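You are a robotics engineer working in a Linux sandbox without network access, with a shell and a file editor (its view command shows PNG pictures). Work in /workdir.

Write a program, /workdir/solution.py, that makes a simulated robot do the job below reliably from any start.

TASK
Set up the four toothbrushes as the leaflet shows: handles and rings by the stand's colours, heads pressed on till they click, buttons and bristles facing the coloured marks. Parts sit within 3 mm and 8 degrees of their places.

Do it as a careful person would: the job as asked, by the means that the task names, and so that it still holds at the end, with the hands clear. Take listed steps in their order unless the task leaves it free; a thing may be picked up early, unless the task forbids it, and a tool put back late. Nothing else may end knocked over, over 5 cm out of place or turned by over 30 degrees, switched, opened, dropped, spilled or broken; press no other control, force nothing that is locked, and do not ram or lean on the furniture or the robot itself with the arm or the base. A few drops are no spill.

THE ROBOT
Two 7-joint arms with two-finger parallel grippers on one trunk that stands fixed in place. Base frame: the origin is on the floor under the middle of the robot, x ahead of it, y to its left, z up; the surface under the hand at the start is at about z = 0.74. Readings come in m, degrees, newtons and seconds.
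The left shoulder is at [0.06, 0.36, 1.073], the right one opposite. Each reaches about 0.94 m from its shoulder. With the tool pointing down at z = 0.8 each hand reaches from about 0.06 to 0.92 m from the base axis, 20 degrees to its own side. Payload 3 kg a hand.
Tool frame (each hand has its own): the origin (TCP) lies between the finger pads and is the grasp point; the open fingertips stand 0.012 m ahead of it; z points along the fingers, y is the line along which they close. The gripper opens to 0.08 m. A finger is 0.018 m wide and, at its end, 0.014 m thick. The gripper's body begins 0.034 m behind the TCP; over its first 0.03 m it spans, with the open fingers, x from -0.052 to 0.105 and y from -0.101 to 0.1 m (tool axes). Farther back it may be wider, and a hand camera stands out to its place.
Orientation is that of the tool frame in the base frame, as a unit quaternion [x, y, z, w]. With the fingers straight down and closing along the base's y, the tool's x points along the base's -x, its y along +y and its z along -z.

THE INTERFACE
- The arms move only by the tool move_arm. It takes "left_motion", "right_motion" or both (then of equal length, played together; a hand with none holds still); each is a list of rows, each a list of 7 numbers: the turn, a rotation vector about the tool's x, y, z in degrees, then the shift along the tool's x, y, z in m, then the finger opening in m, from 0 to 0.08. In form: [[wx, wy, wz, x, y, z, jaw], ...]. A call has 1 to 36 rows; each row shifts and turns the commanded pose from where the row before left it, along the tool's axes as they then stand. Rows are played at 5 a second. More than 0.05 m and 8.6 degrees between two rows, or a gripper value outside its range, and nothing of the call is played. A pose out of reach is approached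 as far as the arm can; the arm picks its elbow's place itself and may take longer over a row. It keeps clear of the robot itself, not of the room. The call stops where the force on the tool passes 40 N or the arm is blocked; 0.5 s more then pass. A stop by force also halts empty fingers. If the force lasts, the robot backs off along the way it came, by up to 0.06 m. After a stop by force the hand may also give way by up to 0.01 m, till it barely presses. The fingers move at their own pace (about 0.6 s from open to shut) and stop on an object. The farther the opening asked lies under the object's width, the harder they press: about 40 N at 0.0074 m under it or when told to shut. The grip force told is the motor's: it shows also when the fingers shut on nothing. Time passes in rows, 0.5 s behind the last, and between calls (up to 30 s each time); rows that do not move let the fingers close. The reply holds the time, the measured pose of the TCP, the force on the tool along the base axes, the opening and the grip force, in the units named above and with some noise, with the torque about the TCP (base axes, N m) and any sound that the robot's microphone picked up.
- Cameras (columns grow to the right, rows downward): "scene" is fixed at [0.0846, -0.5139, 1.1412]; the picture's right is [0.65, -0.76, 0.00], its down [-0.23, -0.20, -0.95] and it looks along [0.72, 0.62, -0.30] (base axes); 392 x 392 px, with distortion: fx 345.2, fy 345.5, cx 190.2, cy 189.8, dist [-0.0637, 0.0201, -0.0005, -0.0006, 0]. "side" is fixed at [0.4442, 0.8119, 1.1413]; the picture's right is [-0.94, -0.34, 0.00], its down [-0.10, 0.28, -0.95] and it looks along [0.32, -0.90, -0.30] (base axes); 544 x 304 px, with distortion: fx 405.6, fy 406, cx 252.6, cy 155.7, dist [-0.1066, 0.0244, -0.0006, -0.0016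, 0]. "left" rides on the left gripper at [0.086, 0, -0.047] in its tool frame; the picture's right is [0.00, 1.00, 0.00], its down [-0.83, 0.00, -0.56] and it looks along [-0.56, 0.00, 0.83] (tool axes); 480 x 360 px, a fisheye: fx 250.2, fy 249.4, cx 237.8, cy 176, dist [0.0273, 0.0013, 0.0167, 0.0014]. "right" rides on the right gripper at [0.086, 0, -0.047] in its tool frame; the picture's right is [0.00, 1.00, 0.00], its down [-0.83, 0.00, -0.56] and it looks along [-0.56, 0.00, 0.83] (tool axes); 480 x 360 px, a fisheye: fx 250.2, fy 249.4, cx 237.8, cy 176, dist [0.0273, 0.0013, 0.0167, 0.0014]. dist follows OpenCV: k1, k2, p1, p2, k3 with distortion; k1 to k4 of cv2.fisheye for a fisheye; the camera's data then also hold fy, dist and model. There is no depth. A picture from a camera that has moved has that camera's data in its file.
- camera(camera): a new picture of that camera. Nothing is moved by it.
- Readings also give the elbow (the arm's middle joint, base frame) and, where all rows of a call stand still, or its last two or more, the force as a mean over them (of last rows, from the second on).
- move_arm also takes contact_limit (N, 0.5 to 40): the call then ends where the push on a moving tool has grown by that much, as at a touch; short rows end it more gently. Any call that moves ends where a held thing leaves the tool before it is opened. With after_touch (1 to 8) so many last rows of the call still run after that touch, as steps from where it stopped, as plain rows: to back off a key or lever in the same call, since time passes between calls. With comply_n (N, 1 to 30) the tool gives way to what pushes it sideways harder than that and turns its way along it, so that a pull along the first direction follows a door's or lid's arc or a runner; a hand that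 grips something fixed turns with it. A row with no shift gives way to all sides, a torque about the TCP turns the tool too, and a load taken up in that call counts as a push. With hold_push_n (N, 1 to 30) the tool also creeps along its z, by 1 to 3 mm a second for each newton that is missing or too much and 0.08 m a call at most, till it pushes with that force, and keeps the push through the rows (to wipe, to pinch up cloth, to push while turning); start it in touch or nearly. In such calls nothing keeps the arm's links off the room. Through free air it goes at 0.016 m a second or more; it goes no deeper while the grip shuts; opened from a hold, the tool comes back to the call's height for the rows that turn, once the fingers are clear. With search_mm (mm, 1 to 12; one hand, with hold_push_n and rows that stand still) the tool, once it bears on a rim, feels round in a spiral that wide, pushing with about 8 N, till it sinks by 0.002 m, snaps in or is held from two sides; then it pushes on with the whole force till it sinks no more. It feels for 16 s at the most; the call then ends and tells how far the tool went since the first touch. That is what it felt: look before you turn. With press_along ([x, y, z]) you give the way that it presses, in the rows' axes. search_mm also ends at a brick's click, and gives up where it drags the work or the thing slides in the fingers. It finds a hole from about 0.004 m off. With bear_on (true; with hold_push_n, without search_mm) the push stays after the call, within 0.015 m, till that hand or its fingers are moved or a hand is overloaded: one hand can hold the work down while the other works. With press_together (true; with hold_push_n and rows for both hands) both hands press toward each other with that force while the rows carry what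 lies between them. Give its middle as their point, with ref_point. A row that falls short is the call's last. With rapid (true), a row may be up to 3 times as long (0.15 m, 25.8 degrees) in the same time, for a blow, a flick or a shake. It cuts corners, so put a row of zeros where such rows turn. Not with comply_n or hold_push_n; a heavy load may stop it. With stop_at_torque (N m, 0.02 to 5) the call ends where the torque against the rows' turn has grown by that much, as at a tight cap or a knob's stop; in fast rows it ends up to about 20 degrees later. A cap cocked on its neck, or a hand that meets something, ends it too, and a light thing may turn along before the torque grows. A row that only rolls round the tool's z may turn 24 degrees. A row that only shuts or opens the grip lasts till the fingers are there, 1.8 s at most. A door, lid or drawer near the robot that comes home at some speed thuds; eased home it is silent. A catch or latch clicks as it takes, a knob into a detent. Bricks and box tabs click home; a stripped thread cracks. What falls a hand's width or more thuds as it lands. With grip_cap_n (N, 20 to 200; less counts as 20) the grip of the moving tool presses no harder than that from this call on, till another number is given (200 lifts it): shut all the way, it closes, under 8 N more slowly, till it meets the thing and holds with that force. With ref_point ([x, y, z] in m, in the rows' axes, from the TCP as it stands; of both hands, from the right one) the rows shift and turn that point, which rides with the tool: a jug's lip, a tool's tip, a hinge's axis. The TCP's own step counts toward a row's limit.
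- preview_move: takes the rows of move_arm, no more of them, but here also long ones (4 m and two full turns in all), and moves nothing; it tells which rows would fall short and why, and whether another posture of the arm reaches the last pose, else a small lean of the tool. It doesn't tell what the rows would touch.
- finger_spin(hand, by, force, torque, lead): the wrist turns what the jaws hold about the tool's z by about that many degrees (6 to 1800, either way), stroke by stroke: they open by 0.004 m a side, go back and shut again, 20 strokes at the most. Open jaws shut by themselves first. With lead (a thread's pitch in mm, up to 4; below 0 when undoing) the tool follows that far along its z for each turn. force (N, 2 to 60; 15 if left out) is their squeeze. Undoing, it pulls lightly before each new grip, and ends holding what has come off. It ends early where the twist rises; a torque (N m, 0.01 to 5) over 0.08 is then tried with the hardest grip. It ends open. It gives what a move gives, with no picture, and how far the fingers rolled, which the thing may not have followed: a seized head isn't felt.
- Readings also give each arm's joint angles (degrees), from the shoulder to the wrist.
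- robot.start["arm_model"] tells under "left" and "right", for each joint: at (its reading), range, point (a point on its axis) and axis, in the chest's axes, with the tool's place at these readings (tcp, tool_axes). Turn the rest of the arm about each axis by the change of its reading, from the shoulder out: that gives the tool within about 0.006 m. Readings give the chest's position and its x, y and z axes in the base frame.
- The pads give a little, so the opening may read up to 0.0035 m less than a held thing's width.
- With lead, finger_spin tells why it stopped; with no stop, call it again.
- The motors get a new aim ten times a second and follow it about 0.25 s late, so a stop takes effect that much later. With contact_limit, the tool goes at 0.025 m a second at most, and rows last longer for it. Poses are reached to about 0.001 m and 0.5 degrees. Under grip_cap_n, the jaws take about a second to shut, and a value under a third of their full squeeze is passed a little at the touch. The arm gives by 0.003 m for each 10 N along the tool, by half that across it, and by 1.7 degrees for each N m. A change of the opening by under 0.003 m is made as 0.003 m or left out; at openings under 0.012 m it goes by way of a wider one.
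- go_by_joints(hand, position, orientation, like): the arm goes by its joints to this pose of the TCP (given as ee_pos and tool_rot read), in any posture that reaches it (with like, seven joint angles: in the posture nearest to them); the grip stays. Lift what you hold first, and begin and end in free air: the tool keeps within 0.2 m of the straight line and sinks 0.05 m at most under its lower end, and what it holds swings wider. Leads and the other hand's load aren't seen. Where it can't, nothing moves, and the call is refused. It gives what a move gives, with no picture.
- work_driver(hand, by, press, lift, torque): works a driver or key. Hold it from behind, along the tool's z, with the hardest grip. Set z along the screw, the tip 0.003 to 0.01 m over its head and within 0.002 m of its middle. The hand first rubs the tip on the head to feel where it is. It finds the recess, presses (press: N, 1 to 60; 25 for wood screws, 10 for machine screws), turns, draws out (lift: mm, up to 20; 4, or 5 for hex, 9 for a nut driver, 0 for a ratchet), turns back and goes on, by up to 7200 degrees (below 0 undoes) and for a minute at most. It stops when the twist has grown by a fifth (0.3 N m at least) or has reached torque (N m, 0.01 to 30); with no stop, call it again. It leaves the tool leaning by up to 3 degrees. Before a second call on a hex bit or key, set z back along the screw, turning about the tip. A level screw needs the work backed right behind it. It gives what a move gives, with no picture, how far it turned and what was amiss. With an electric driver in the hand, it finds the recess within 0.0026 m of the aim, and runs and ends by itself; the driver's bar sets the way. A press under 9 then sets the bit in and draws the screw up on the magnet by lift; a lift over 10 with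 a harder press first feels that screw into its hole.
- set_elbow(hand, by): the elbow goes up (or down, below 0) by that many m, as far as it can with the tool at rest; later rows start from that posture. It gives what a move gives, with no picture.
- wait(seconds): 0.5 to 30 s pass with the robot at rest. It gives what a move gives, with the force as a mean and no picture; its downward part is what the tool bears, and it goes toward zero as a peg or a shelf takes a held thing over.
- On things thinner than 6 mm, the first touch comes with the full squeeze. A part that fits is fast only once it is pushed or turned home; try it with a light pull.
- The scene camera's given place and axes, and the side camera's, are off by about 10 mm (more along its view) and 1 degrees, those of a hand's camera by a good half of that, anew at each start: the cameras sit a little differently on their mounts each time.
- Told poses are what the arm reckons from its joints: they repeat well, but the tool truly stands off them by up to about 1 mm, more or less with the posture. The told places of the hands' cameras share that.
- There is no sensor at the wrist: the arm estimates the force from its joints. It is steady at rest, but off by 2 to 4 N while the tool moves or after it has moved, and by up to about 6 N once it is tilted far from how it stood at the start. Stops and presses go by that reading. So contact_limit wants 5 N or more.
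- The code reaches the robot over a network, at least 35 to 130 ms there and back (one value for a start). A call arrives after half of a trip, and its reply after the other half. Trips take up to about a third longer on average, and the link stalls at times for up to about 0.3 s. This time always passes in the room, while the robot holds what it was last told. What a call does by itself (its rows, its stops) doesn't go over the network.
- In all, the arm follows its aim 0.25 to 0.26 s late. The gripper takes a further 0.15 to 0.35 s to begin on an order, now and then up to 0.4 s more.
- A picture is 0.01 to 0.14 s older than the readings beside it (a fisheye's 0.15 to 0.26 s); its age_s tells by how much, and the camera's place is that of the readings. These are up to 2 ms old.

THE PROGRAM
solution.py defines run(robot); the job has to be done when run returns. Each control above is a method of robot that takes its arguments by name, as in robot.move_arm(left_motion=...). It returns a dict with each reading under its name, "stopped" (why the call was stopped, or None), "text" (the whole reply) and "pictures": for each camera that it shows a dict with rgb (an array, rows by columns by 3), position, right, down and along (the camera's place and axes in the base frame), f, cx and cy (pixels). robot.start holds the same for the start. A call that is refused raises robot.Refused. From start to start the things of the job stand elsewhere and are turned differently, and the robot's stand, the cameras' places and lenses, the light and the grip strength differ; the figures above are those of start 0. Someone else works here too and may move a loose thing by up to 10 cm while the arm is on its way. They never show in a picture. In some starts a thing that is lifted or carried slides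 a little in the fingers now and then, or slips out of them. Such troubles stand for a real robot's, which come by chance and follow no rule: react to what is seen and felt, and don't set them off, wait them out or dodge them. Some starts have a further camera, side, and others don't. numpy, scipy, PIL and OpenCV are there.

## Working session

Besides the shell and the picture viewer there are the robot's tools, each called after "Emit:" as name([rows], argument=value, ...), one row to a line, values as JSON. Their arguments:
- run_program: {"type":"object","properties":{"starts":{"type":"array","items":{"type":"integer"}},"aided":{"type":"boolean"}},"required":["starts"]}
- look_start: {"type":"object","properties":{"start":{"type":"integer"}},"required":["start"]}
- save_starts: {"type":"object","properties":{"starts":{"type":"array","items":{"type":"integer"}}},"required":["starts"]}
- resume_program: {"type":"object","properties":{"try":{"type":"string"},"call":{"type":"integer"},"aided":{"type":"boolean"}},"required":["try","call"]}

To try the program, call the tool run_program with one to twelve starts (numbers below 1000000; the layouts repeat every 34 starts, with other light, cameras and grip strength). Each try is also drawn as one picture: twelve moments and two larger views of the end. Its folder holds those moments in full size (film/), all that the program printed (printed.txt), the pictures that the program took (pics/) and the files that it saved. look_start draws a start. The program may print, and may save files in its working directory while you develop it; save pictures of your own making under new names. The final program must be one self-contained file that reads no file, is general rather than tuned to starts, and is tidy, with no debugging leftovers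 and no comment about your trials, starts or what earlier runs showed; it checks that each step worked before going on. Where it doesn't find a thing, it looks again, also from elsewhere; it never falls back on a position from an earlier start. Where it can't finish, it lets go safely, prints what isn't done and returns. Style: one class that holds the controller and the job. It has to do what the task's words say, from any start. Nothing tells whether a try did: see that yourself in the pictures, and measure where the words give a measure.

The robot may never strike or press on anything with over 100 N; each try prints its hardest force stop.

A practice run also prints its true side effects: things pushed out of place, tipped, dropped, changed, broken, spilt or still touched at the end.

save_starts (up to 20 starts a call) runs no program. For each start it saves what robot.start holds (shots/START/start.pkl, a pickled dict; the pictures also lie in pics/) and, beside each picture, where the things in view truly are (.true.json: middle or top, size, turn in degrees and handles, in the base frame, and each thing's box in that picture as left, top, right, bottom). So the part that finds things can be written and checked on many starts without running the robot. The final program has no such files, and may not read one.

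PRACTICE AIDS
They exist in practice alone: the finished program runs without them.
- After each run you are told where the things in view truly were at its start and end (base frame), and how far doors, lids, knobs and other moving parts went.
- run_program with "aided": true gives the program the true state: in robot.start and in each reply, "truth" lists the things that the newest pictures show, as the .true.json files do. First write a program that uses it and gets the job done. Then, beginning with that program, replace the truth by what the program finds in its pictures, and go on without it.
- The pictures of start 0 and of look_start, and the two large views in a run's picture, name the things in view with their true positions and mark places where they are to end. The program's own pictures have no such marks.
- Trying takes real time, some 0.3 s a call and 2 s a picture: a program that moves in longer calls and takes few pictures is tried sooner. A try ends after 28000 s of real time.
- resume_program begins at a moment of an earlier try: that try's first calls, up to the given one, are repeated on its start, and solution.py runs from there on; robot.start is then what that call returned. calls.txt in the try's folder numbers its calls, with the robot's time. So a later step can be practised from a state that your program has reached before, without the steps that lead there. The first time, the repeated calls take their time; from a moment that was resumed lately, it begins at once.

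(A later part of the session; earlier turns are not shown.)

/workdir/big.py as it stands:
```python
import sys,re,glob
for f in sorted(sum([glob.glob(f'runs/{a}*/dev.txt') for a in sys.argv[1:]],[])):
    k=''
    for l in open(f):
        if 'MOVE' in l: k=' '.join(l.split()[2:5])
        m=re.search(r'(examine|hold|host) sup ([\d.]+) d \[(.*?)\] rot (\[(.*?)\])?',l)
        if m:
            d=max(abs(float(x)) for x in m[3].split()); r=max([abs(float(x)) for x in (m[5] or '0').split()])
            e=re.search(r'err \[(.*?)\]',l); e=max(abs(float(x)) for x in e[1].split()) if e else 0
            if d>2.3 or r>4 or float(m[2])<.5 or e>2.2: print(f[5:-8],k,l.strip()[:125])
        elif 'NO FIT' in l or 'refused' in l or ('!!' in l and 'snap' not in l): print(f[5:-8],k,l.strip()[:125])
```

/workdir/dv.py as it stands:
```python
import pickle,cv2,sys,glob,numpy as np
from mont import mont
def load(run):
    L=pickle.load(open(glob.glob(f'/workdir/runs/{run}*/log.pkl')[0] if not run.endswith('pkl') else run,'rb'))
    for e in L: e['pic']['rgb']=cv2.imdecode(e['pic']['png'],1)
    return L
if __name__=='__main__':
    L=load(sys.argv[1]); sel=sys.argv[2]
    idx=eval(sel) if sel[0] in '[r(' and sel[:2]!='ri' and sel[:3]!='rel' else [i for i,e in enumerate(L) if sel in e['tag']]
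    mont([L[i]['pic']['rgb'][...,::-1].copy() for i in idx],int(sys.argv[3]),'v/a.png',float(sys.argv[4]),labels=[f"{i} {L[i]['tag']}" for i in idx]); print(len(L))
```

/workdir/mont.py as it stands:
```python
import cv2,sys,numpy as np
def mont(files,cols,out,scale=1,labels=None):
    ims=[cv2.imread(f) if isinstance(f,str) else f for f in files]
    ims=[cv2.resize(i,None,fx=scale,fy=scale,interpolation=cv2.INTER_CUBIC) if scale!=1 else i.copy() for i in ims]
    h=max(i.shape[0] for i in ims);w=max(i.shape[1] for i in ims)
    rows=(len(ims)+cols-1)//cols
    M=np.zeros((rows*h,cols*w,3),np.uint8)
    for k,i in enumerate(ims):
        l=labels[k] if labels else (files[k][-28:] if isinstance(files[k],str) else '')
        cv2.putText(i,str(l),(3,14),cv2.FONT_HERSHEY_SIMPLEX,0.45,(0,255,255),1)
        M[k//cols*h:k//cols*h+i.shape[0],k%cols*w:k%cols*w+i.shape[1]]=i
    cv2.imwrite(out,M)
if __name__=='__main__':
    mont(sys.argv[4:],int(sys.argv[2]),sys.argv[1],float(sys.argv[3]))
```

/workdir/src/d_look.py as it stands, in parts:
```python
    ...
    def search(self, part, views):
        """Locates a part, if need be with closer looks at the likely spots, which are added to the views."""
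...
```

```bash
cd /workdir; ls runs | tail -20; python dv.py runs/015_start211/log.pkl 'range(32,44)' 4 0.75; tail -40 runs/015_start211/dev.txt | cut -c1-170; echo; tail -30 runs/015_start208/dev.txt | cut -c1-170; cat src/tl.py | head -30
```

```text
013_start1
013_start10
013_start12
013_start13
013_start14
013_start2
013_start4
013_start7
013_start8
013_start9
014_start204
014_start205
015_start205
015_start206
015_start207
015_start208
015_start209
015_start210
015_start211
015_start212
44
 135    down [0.0 0.0 0.0] -0.3 z 0.8813 F [3.4 4.2 -0.8] w 0.0249 q [55 56 -37 82 -11 28 -108]
 140   22 examine sup 0.68 d [-0.1 -0.2 0.0] rot  err [-0.5 -1.1 1.1] yaw+4 
 140 MOVE pink handle right tilt 40 az 46 h 0.1330 turn -7 seat  [0.601 0.218 0.74]
 150   23 examine sup 0.83 d [0.8 -0.7 0.0] rot  err [0.0 -0.1 -0.5] yaw-1 
 153   24 examine sup 0.79 d [-0.1 -0.2 0.0] rot  err [-0.1 -0.3 -0.5] yaw-1 
 160   25 examine sup 0.84 d [0.2 -0.1 0.0] rot  err [0.1 -0.4 -0.5] yaw-1 
 162    shut z 0.8728 F [0.1 1.1 1.8] w 0.0247 q [47 48 -1 94 -8 -2 -171]
 165   26 hold sup 0.79 d [-0.2 0.8 0.4] rot  err [0.1 0.7 -0.1] yaw-1 
 170   27 hold sup 0.85 d [0.3 0.1 0.0] rot  err [0.5 -0.4 0.6] yaw-1 
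 170   27 well ('sup 0.99' [1.1 0.9 -0.8])
 172   28 hold sup 0.85 d [0.1 -0.1 -0.0] rot  err [0.5 -0.7 0.3] yaw-1 
 178    down [0.0 0.0 0.0] 0.1 z 0.8813 F [-1.0 -0.9 2.6] w 0.0248 q [4 51 22 91 -19 3 -187]
 182   29 examine sup 0.83 d [-0.4 0.2 0.0] rot  err [0.3 -0.8 0.3] yaw-0 
 182 MOVE blue handle left tilt 40 az 20 h 0.1330 turn -61 seat  [0.743 0.178 0.74]
 191   30 examine sup 0.72 d [-0.2 -1.3 0.0] rot  err [0.2 -0.4 -0.5] yaw+1 
 193   31 examine sup 0.71 d [-0.2 -0.1 0.0] rot  err [-0.0 -0.5 -0.5] yaw+1 
 201   32 examine sup 0.73 d [-0.3 -0.3 0.0] rot  err [-0.3 -0.8 -0.5] yaw+1 
 203    shut z 0.8726 F [3.4 1.2 -0.1] w 0.025 q [56 46 -43 112 -10 4 -120]
 206   33 hold sup 0.71 d [0.4 0.6 0.9] rot  err [-0.5 -0.7 0.7] yaw-0 
 209 TROUBLE the arm was stopped on its way
 209 TROUBLE the handle is not in the fingers
 255   41 locate blue handle 1 0.02 [0.74 0.173 0.773] sup 0.12 paint 0.05 hd -113 up 1.00
 255   41 locate blue handle 3 0.30 [0.829 0.174 0.74] sup 0.30 paint 0.35 hd -0 up 1.00
 255   41 locate blue handle 36 0.62 [0.838 0.209 0.754] sup 0.62 paint 0.75 hd 172 up 0.01
 255   41 locate green handle 1 0.79 [0.786 0.028 0.748] sup 0.79 paint 0.59 hd 176 up 1.00
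 255     button 177 0.45
 255   41 locate pink handle 1 0.79 [0.786 -0.029 0.748] sup 0.79 paint 0.79 hd 179 up 1.00
 255     button 180 0.38
 255   41 locate orange handle 1 0.84 [0.885 0.201 0.74] sup 0.84 paint 0.96 hd 140 up 1.00
 255     button 138 0.37
 270   43 locate blue ring 1 0.88 [0.609 -0.212 0.764] sup 0.88 paint 0.58 hd 0 up 1.00
 270   43 locate green ring 2 0.77 [0.607 -0.112 0.764] sup 0.77 paint 0.77 hd 0 up 1.00
 270   43 locate pink ring 2 0.79 [0.609 -0.262 0.764] sup 0.79 paint 0.66 hd 0 up 1.00
 270   43 locate orange ring 1 0.67 [0.606 -0.161 0.754] sup 0.67 paint 0.43 hd 0 up 1.00
 270   43 locate orange head 1 0.90 [0.666 -0.262 0.754] sup 0.90 paint 0.69 hd -150 up 1.00
 270   43 locate green head 2 0.82 [0.664 -0.161 0.754] sup 0.82 paint 0.41 hd -165 up 1.00
 270   43 locate pink head 2 0.85 [0.665 -0.211 0.754] sup 0.85 paint 0.37 hd -178 up 1.00
 270   43 locate blue head 1 0.77 [0.663 -0.111 0.754] sup 0.77 paint 0.78 hd 161 up 1.00
 270 SURVEY gha:[-0.0 -0.6 -0.9]/-5 pha:[-0.1 0.4 -0.8]/-1
 270 TROUBLE a handle is lying

 806    press 14 z 0.959 F [-0.4 -0.4 13.7] w 0.0082
 809    !! heard: snap
 809    press 20 z 0.9548 F [0.4 -0.4 18.9] w 0.0082
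 812    eased z 0.9548 F [0.0 0.3 5.7] w 0.0083
 816   134 examine sup 0.75 d [0.0 -0.0 0.0] rot [0.0 0.0 -0.6] err [-0.2 0.4 -0.2] yaw-1 
 816 MOVE green head left tilt 20 az -31 h 0.0510 turn -18 seat  [0.697 -0.177 0.754]
 824   135 examine sup 0.92 d [0.1 0.3 0.0] rot [0.0 0.0 1.8] err [0.5 0.4 0.3] yaw+0 
 826   136 examine sup 0.81 d [-0.4 0.1 0.0] rot [0.0 0.0 -0.7] err [0.1 0.5 0.3] yaw-0 
 833   137 examine sup 0.79 d [-0.3 0.2 0.0] rot  err [-0.2 0.6 0.3] yaw-0 
 834    shut z 0.8047 F [-0.5 0.8 1.4] w 0.008 q [43 65 -4 61 0 34 -169]
 837   138 hold sup 0.84 d [-0.4 -0.6 0.1] rot [-0.8 0.4 0.3] err [-0.3 0.5 -0.3] yaw+0 TILT 1 
 844   139 hold sup 0.85 d [0.0 0.1 -0.3] rot [-0.1 -0.2 -0.5] err [-0.1 1.1 -0.3] yaw+0 
 844   139 host sup 0.77 d [0.0 0.3 0.2] rot  err [0.7 0.0 -0.5] 
 844   139 host sup 0.46 d [0.6 0.5 0.0] rot  err [0.5 0.9 0.0] yaw-0 
 847   140 hold sup 0.82 d [0.4 -0.0 -1.5] rot [0.3 -0.0 -1.0] err [-0.2 0.3 0.3] yaw+1 
 852    down [0.0 0.0 0.0] 11.3 z 0.9672 F [-0.9 2.0 -0.4] w 0.0078 q [5 59 32 54 -21 54 -200]
 855    press 14 z 0.9614 F [-1.2 2.2 13.5] w 0.0078
 858    press 20 z 0.9599 F [-1.6 2.4 19.7] w 0.0078
 860    !! heard: snap
 860    press 25 z 0.9562 F [-2.0 1.9 25.3] w 0.0078
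 863    eased z 0.9564 F [-0.2 2.0 5.3] w 0.0078
 868   141 examine sup 0.84 d [0.0 -1.4 0.0] rot [0.0 0.0 -0.5] err [-0.2 0.6 -0.2] yaw+0 
 868 MOVE pink head right tilt 20 az 9 h 0.0510 turn -3 seat  [0.7 -0.227 0.754]
 876   142 examine sup 0.86 d [0.1 0.1 0.0] rot  err [0.7 -0.2 0.3] yaw-1 
 879   143 examine sup 0.74 d [-0.4 -0.2 0.0] rot  err [0.3 -0.4 0.3] yaw-1 
 885   144 examine sup 0.73 d [-0.6 -0.2 0.0] rot [0.0 0.0 0.7] err [-0.2 -0.6 0.3] yaw-0 
 887    shut z 0.8053 F [1.2 0.3 0.5] w 0.0078 q [12 37 -1 117 -2 6 -175]
 888    !! stopped in row 5 (right hand): the held thing left the tool; the commanded pose is now the measured one
 888 TROUBLE the arm was stopped on its way
 888 TROUBLE the head is not in the fingers
import sys,time,pickle,glob; sys.path.insert(0,'/workdir')
exec(''.join(open('/workdir/src/'+f).read() for f in ('a_head.py','a_see.py')))
from dv import load
from mont import mont
from functools import partial
np.set_printoptions(suppress=True,linewidth=200,precision=4)
def tpose(t):
    n=t['name']; A=yawed(t['yaw']-90); c=np.array(t['centre'])
    if 'stand' in n: return 'stand',np.r_[c[:2],.77],A
    if 'board' in n: return 'board',np.r_[c[:2],.754],A
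    if 'leaf' in n: return 'leaf',c,A
    k='handle' if 'handle' in n else 'ring' if 'ring' in n else 'head'
    return k,np.r_[c[:2],t['foot_top_z'][0]]-(A[:,0]*.0017 if k=='head' else 0),A
def views(L,M):
    for e in L:
        if e['cam'] in HANDS: e['v']=make_view(e['pic'],e['now'][e['cam']+'_ee_pos'],e['now'][e['cam']+'_width'],M[e['cam']])
def calibrate(V,top,axes):
    obs=[]
    for v in V:
        f=fit_model([(v,open_sight(v,np.zeros((0,4)),np.zeros((0,4))))],stand_edges,top,axes,freedoms((.007,.007,.007),(1,1,1)))
        f=f and fit_model([(v,open_sight(v,np.zeros((0,4)),np.zeros((0,4))))],stand_edges,f.origin,f.axes,freedoms((.002,.002,.01),(3,3,1)))
        if f and f.support>.6: obs.append((v,f))
    t,A,chi,sup=fit_mount(V[0].mount,obs,top,axes)
    return len(obs),np.r_[V[0].mount,t-top,np.radians(wrap(heading(A[:,0])-180))],(round(chi,1),round(sup,2))
def getrun(run,cache=True):
    L=load(run); M={h:np.zeros(6) for h in HANDS}; views(L,M)
    st=[tpose(t) for e in L[:12] for t in e['truth'] if 'stand' in t['name']][0]
    for h in HANDS:
        out=calibrate([e['v'] for e in L if e['cam']==h and e['tag']=='cal'],st[1],st[2]); print(run,h,out[0],(out[1]*1e3).round(1),out[2])
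    return L
```

View /workdir/v/a.png

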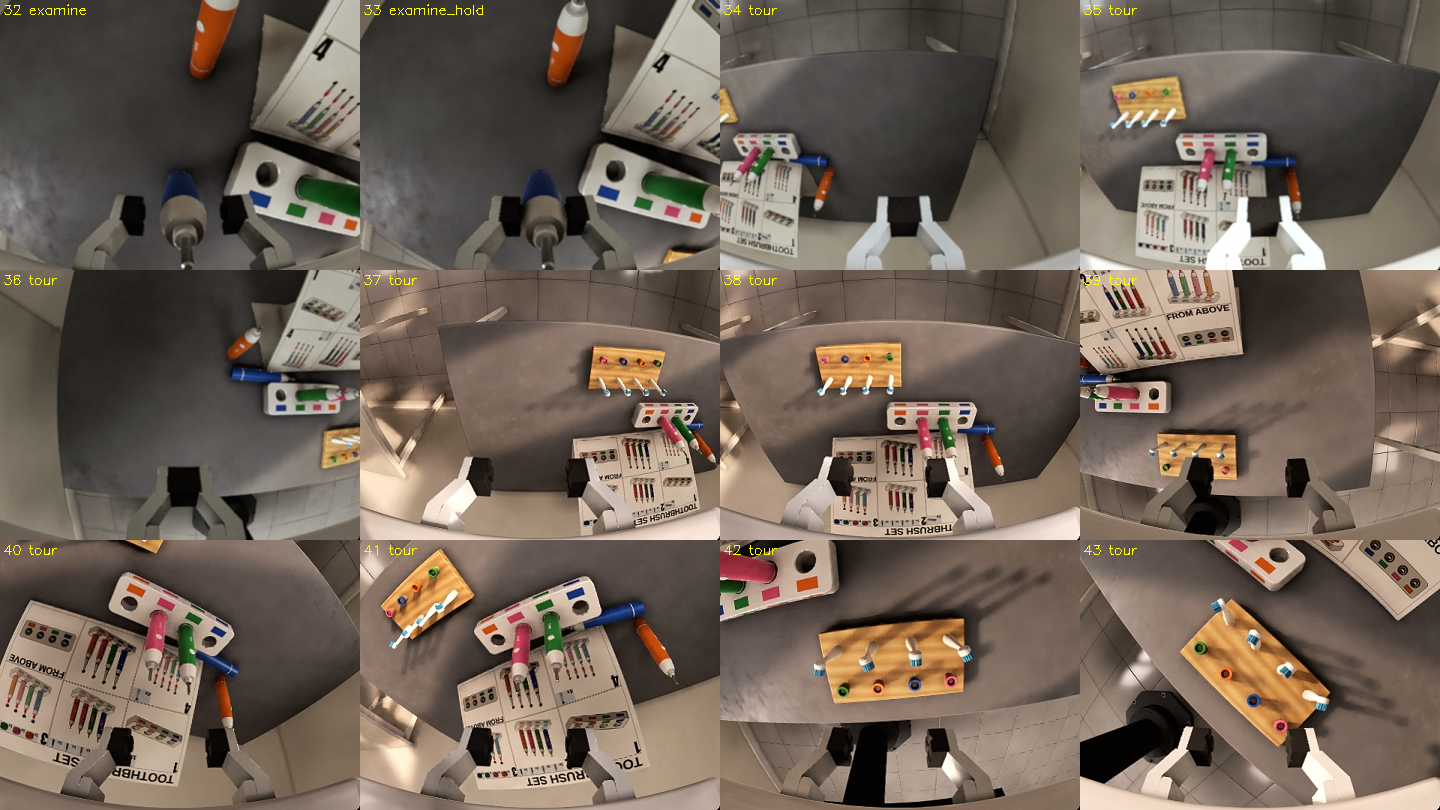

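```bash
cd /workdir; python big.py 014 015 | cut -c1-190 | head -50; echo; python - <<'E'
import glob,re
for f in sorted(glob.glob('runs/01[345]*/dev.txt')):
    k='';out=[]
    for l in open(f):
        if 'MOVE' in l: k=l.split()[3]
        m=re.search(r'down \[.*?\] (\S+)',l)
        if m and k=='head': out.append(m[1])
        if 'snap' in l: out.append('S')
    print(f[5:-8],' '.join(out))
E
```

```text
014_start204 green head right 1231   188 host sup 0.49 d [-0.4 0.4 0.0] rot  err [-0.3 -0.1 -0.4] yaw+0
014_start205 green handle left 120   20 hold sup 0.74 d [2.9 1.4 0.3] rot [0.5 -1.1 0.0] err [0.6 0.2 -0.0] yaw+1 TILT 1
014_start205 green handle left 130   21 hold sup 0.77 d [-3.8 -1.8 -0.1] rot [-0.7 1.5 -0.0] err [-0.9 -0.2 -0.5] yaw+0 TILT 2
014_start205 green handle left 133   22 hold sup 0.74 d [2.9 1.1 0.1] rot [0.4 -1.1 0.0] err [0.7 -0.0 -0.3] yaw+1
014_start205 green handle left 143   23 hold sup 0.77 d [-3.9 -1.4 -0.2] rot [-0.5 1.5 -0.0] err [-0.5 -0.1 -0.6] yaw+0 TILT 2
014_start205 green handle left 145   24 hold sup 0.73 d [2.7 1.6 0.4] rot [0.6 -1.0 0.0] err [0.8 0.7 -0.8] yaw+1 TILT 1
014_start205 orange handle right 221 refused it found no way there; nothing moved
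014_start205 orange ring right 382   63 examine sup 0.38 d [-0.3 -0.3 0.3] rot  err [-0.6 -0.8 -5.2]
014_start205 orange ring right 384   64 examine sup 0.44 d [0.6 1.8 -0.0] rot [1.0 0.0 -2.5] err [-0.2 1.0 -5.3]
014_start205 orange ring right 456   74 examine sup 0.55 d [-0.4 1.5 0.4] rot [0.1 -0.0 3.0] err [-0.6 1.1 -4.7]
014_start205 orange ring right 458   75 examine sup 0.46 d [-0.4 -0.5 -0.2] rot  err [-1.1 0.6 -4.9]
014_start205 orange ring right 531   85 examine sup 0.57 d [-0.5 1.7 0.3] rot [-0.4 0.0 1.6] err [-0.6 0.8 -4.4]
014_start205 orange ring right 533   86 examine sup 0.54 d [-2.1 -1.2 0.3] rot [2.7 -0.0 -7.1] err [-3.2 -0.3 -4.3]
014_start205 orange ring right 607   96 examine sup 0.42 d [-0.3 -1.2 0.1] rot [-1.8 0.2 -2.9] err [-0.5 0.4 -3.8]
014_start205 orange ring right 610   97 examine sup 0.48 d [1.2 -1.5 0.1] rot [0.5 -0.0 -2.7] err [0.5 -1.1 -3.7]
014_start205 orange ring right 680   107 examine sup 0.56 d [-1.8 -1.3 0.3] rot [0.5 -0.1 4.2] err [-0.7 0.0 -3.2]
014_start205 orange ring right 682   108 examine sup 0.57 d [1.5 -1.1 0.1] rot [1.2 0.0 -2.2] err [0.6 -1.0 -3.1]
014_start205 orange ring right 754   118 examine sup 0.52 d [-2.0 -2.6 0.2] rot [-1.2 -0.0 1.1] err [-0.9 -0.3 -2.5]
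014_start205 orange ring right 756   119 examine sup 0.46 d [-1.6 -0.5 -0.0] rot [1.2 0.1 -5.8] err [-2.9 -0.8 -2.6]
015_start205 green ring right 295    !! stopped in row 7 (right hand): the held thing left the tool; the commanded pose is now the measured one
015_start205 green handle right 534   89 examine sup 0.49 d [-0.3 -0.4 0.0] rot  err [-0.8 -1.0 -1.5] yaw+1
015_start205 pink head right 733   121 hold sup 0.76 d [0.5 0.1 -0.2] rot [0.3 0.6 14.5] err [0.3 -0.2 -0.3] yaw-1 TILT 1
015_start206 pink ring right 425   67 hold sup 0.82 d [0.0 0.0 0.1] rot  err [1.1 0.3 2.4] TILT 1
015_start206 pink ring right 437   68 hold sup 0.84 d [0.2 -0.0 0.3] rot  err [1.1 0.9 2.4] TILT 1
015_start206 pink ring right 439   69 hold sup 0.81 d [0.0 0.1 -0.0] rot  err [1.7 0.4 3.2] TILT 1
015_start206 pink ring right 453   70 hold sup 0.84 d [-0.0 -0.0 -0.0] rot  err [0.9 0.4 2.8] TILT 1
015_start206 pink ring right 455   71 hold sup 0.82 d [0.2 0.0 0.3] rot  err [1.7 0.2 3.1] TILT 1
015_start206 pink ring right 466   72 hold sup 0.84 d [-0.2 -0.0 -0.4] rot [0.2 -1.3 -0.0] err [1.3 0.3 2.6] TILT 2
015_start206 pink ring right 469   73 hold sup 0.85 d [0.1 0.0 0.2] rot  err [1.0 1.2 2.7] TILT 2
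015_start206 pink ring right 481   74 hold sup 0.86 d [-0.1 -0.0 -0.2] rot  err [1.1 0.7 2.6] TILT 1
015_start206 pink ring right 483   75 hold sup 0.79 d [0.1 0.0 0.1] rot  err [1.8 0.1 2.3] TILT 1
015_start206 pink ring right 497   76 hold sup 0.87 d [-0.3 -0.1 -2.4] rot [0.7 0.3 0.0] err [1.1 0.2 2.4] TILT 2
015_start206 green head left 926   141 hold sup 0.85 d [0.4 0.5 -2.9] rot [0.6 -0.4 -0.5] err [-0.2 0.7 -0.6] yaw+0 TILT 1
015_start207 green head right 646   103 host sup 0.38 d [1.9 -1.6 -0.5] rot  err [53.5 -3.1 -27.5] TILT 1
015_start207 green head right 646   103 host sup 0.30 d [1.5 -1.7 0.0] rot  err [54.3 -3.2 -27.0] yaw-0 TILT 1
015_start207 green head right 672   104 hold sup 0.56 d [-2.9 2.3 2.9] rot [9.6 1.5 -24.3] err [-7.7 -8.7 -8.7] yaw-29 TILT 72 [0.33 0.4 0.51]
015_start207 green head right 681   105 examine sup 0.26 d [-3.0 6.2 0.0] rot [0.0 0.0 2.2] err [-4.1 -7.4 24.3] yaw-20 TILT 91
015_start208 green ring left 362   62 hold sup 0.83 d [0.7 -0.1 1.7] rot [1.9 0.7 -0.0] err [1.0 0.1 2.4] TILT 1
015_start208 green ring left 378   65 hold sup 0.81 d [-0.2 0.1 -0.4] rot  err [0.9 0.5 2.3] TILT 2
015_start208 pink ring right 459   78 hold sup 0.80 d [0.2 0.0 0.3] rot  err [0.5 -0.0 2.4] TILT 2
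015_start208 green head left 844   139 host sup 0.46 d [0.6 0.5 0.0] rot  err [0.5 0.9 0.0] yaw-0
015_start208 pink head right 888    !! stopped in row 5 (right hand): the held thing left the tool; the commanded pose is now the measured one
015_start209 green ring left 389   66 hold sup 0.85 d [-0.0 0.1 -0.1] rot  err [0.7 -0.3 2.5] TILT 2
015_start209 green ring left 459   76 examine sup 0.81 d [-0.0 -3.3 0.0] rot  err [-0.0 -0.6 0.0]
015_start209 pink ring right 650   109 hold sup 0.73 d [0.2 -0.0 0.3] rot  err [1.2 -0.4 2.3] TILT 3
015_start209 green ring left 668   111 examine sup 0.10 d [1.7 -2.1 0.0] rot  err [-27.3 56.3 0.0]
015_start209 orange head right 971   159 hold sup 0.70 d [-0.4 -0.9 -3.1] rot [-1.1 0.5 0.8] err [-0.3 -0.5 -0.2] yaw+1 TILT 1

014_start204 5.5 S 6.9 S 6.0 S 6.5 S
014_start205 
015_start205 6.5 S 6.3 S 10.4 S 11.9 S
015_start206 12.7 S 6.6 S 5.9 S 11.8 S
015_start207 6.7 S 11.8 S 11.4 S 13.0
015_start208 11.1 S 6.7 S 11.3 S
015_start209 6.3 S 7.2 S 6.7 S 5.7 S
015_start210 6.3 S 5.7 S 10.1 S 5.3 S
015_start211 
015_start212 6.3 S 6.0 S 6.7 S 6.2 S
```

```bash
cd /workdir; python dv.py runs/015_start208/log.pkl '[120,128,135,136,142,143]' 3 1.0
```

```text
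145
```

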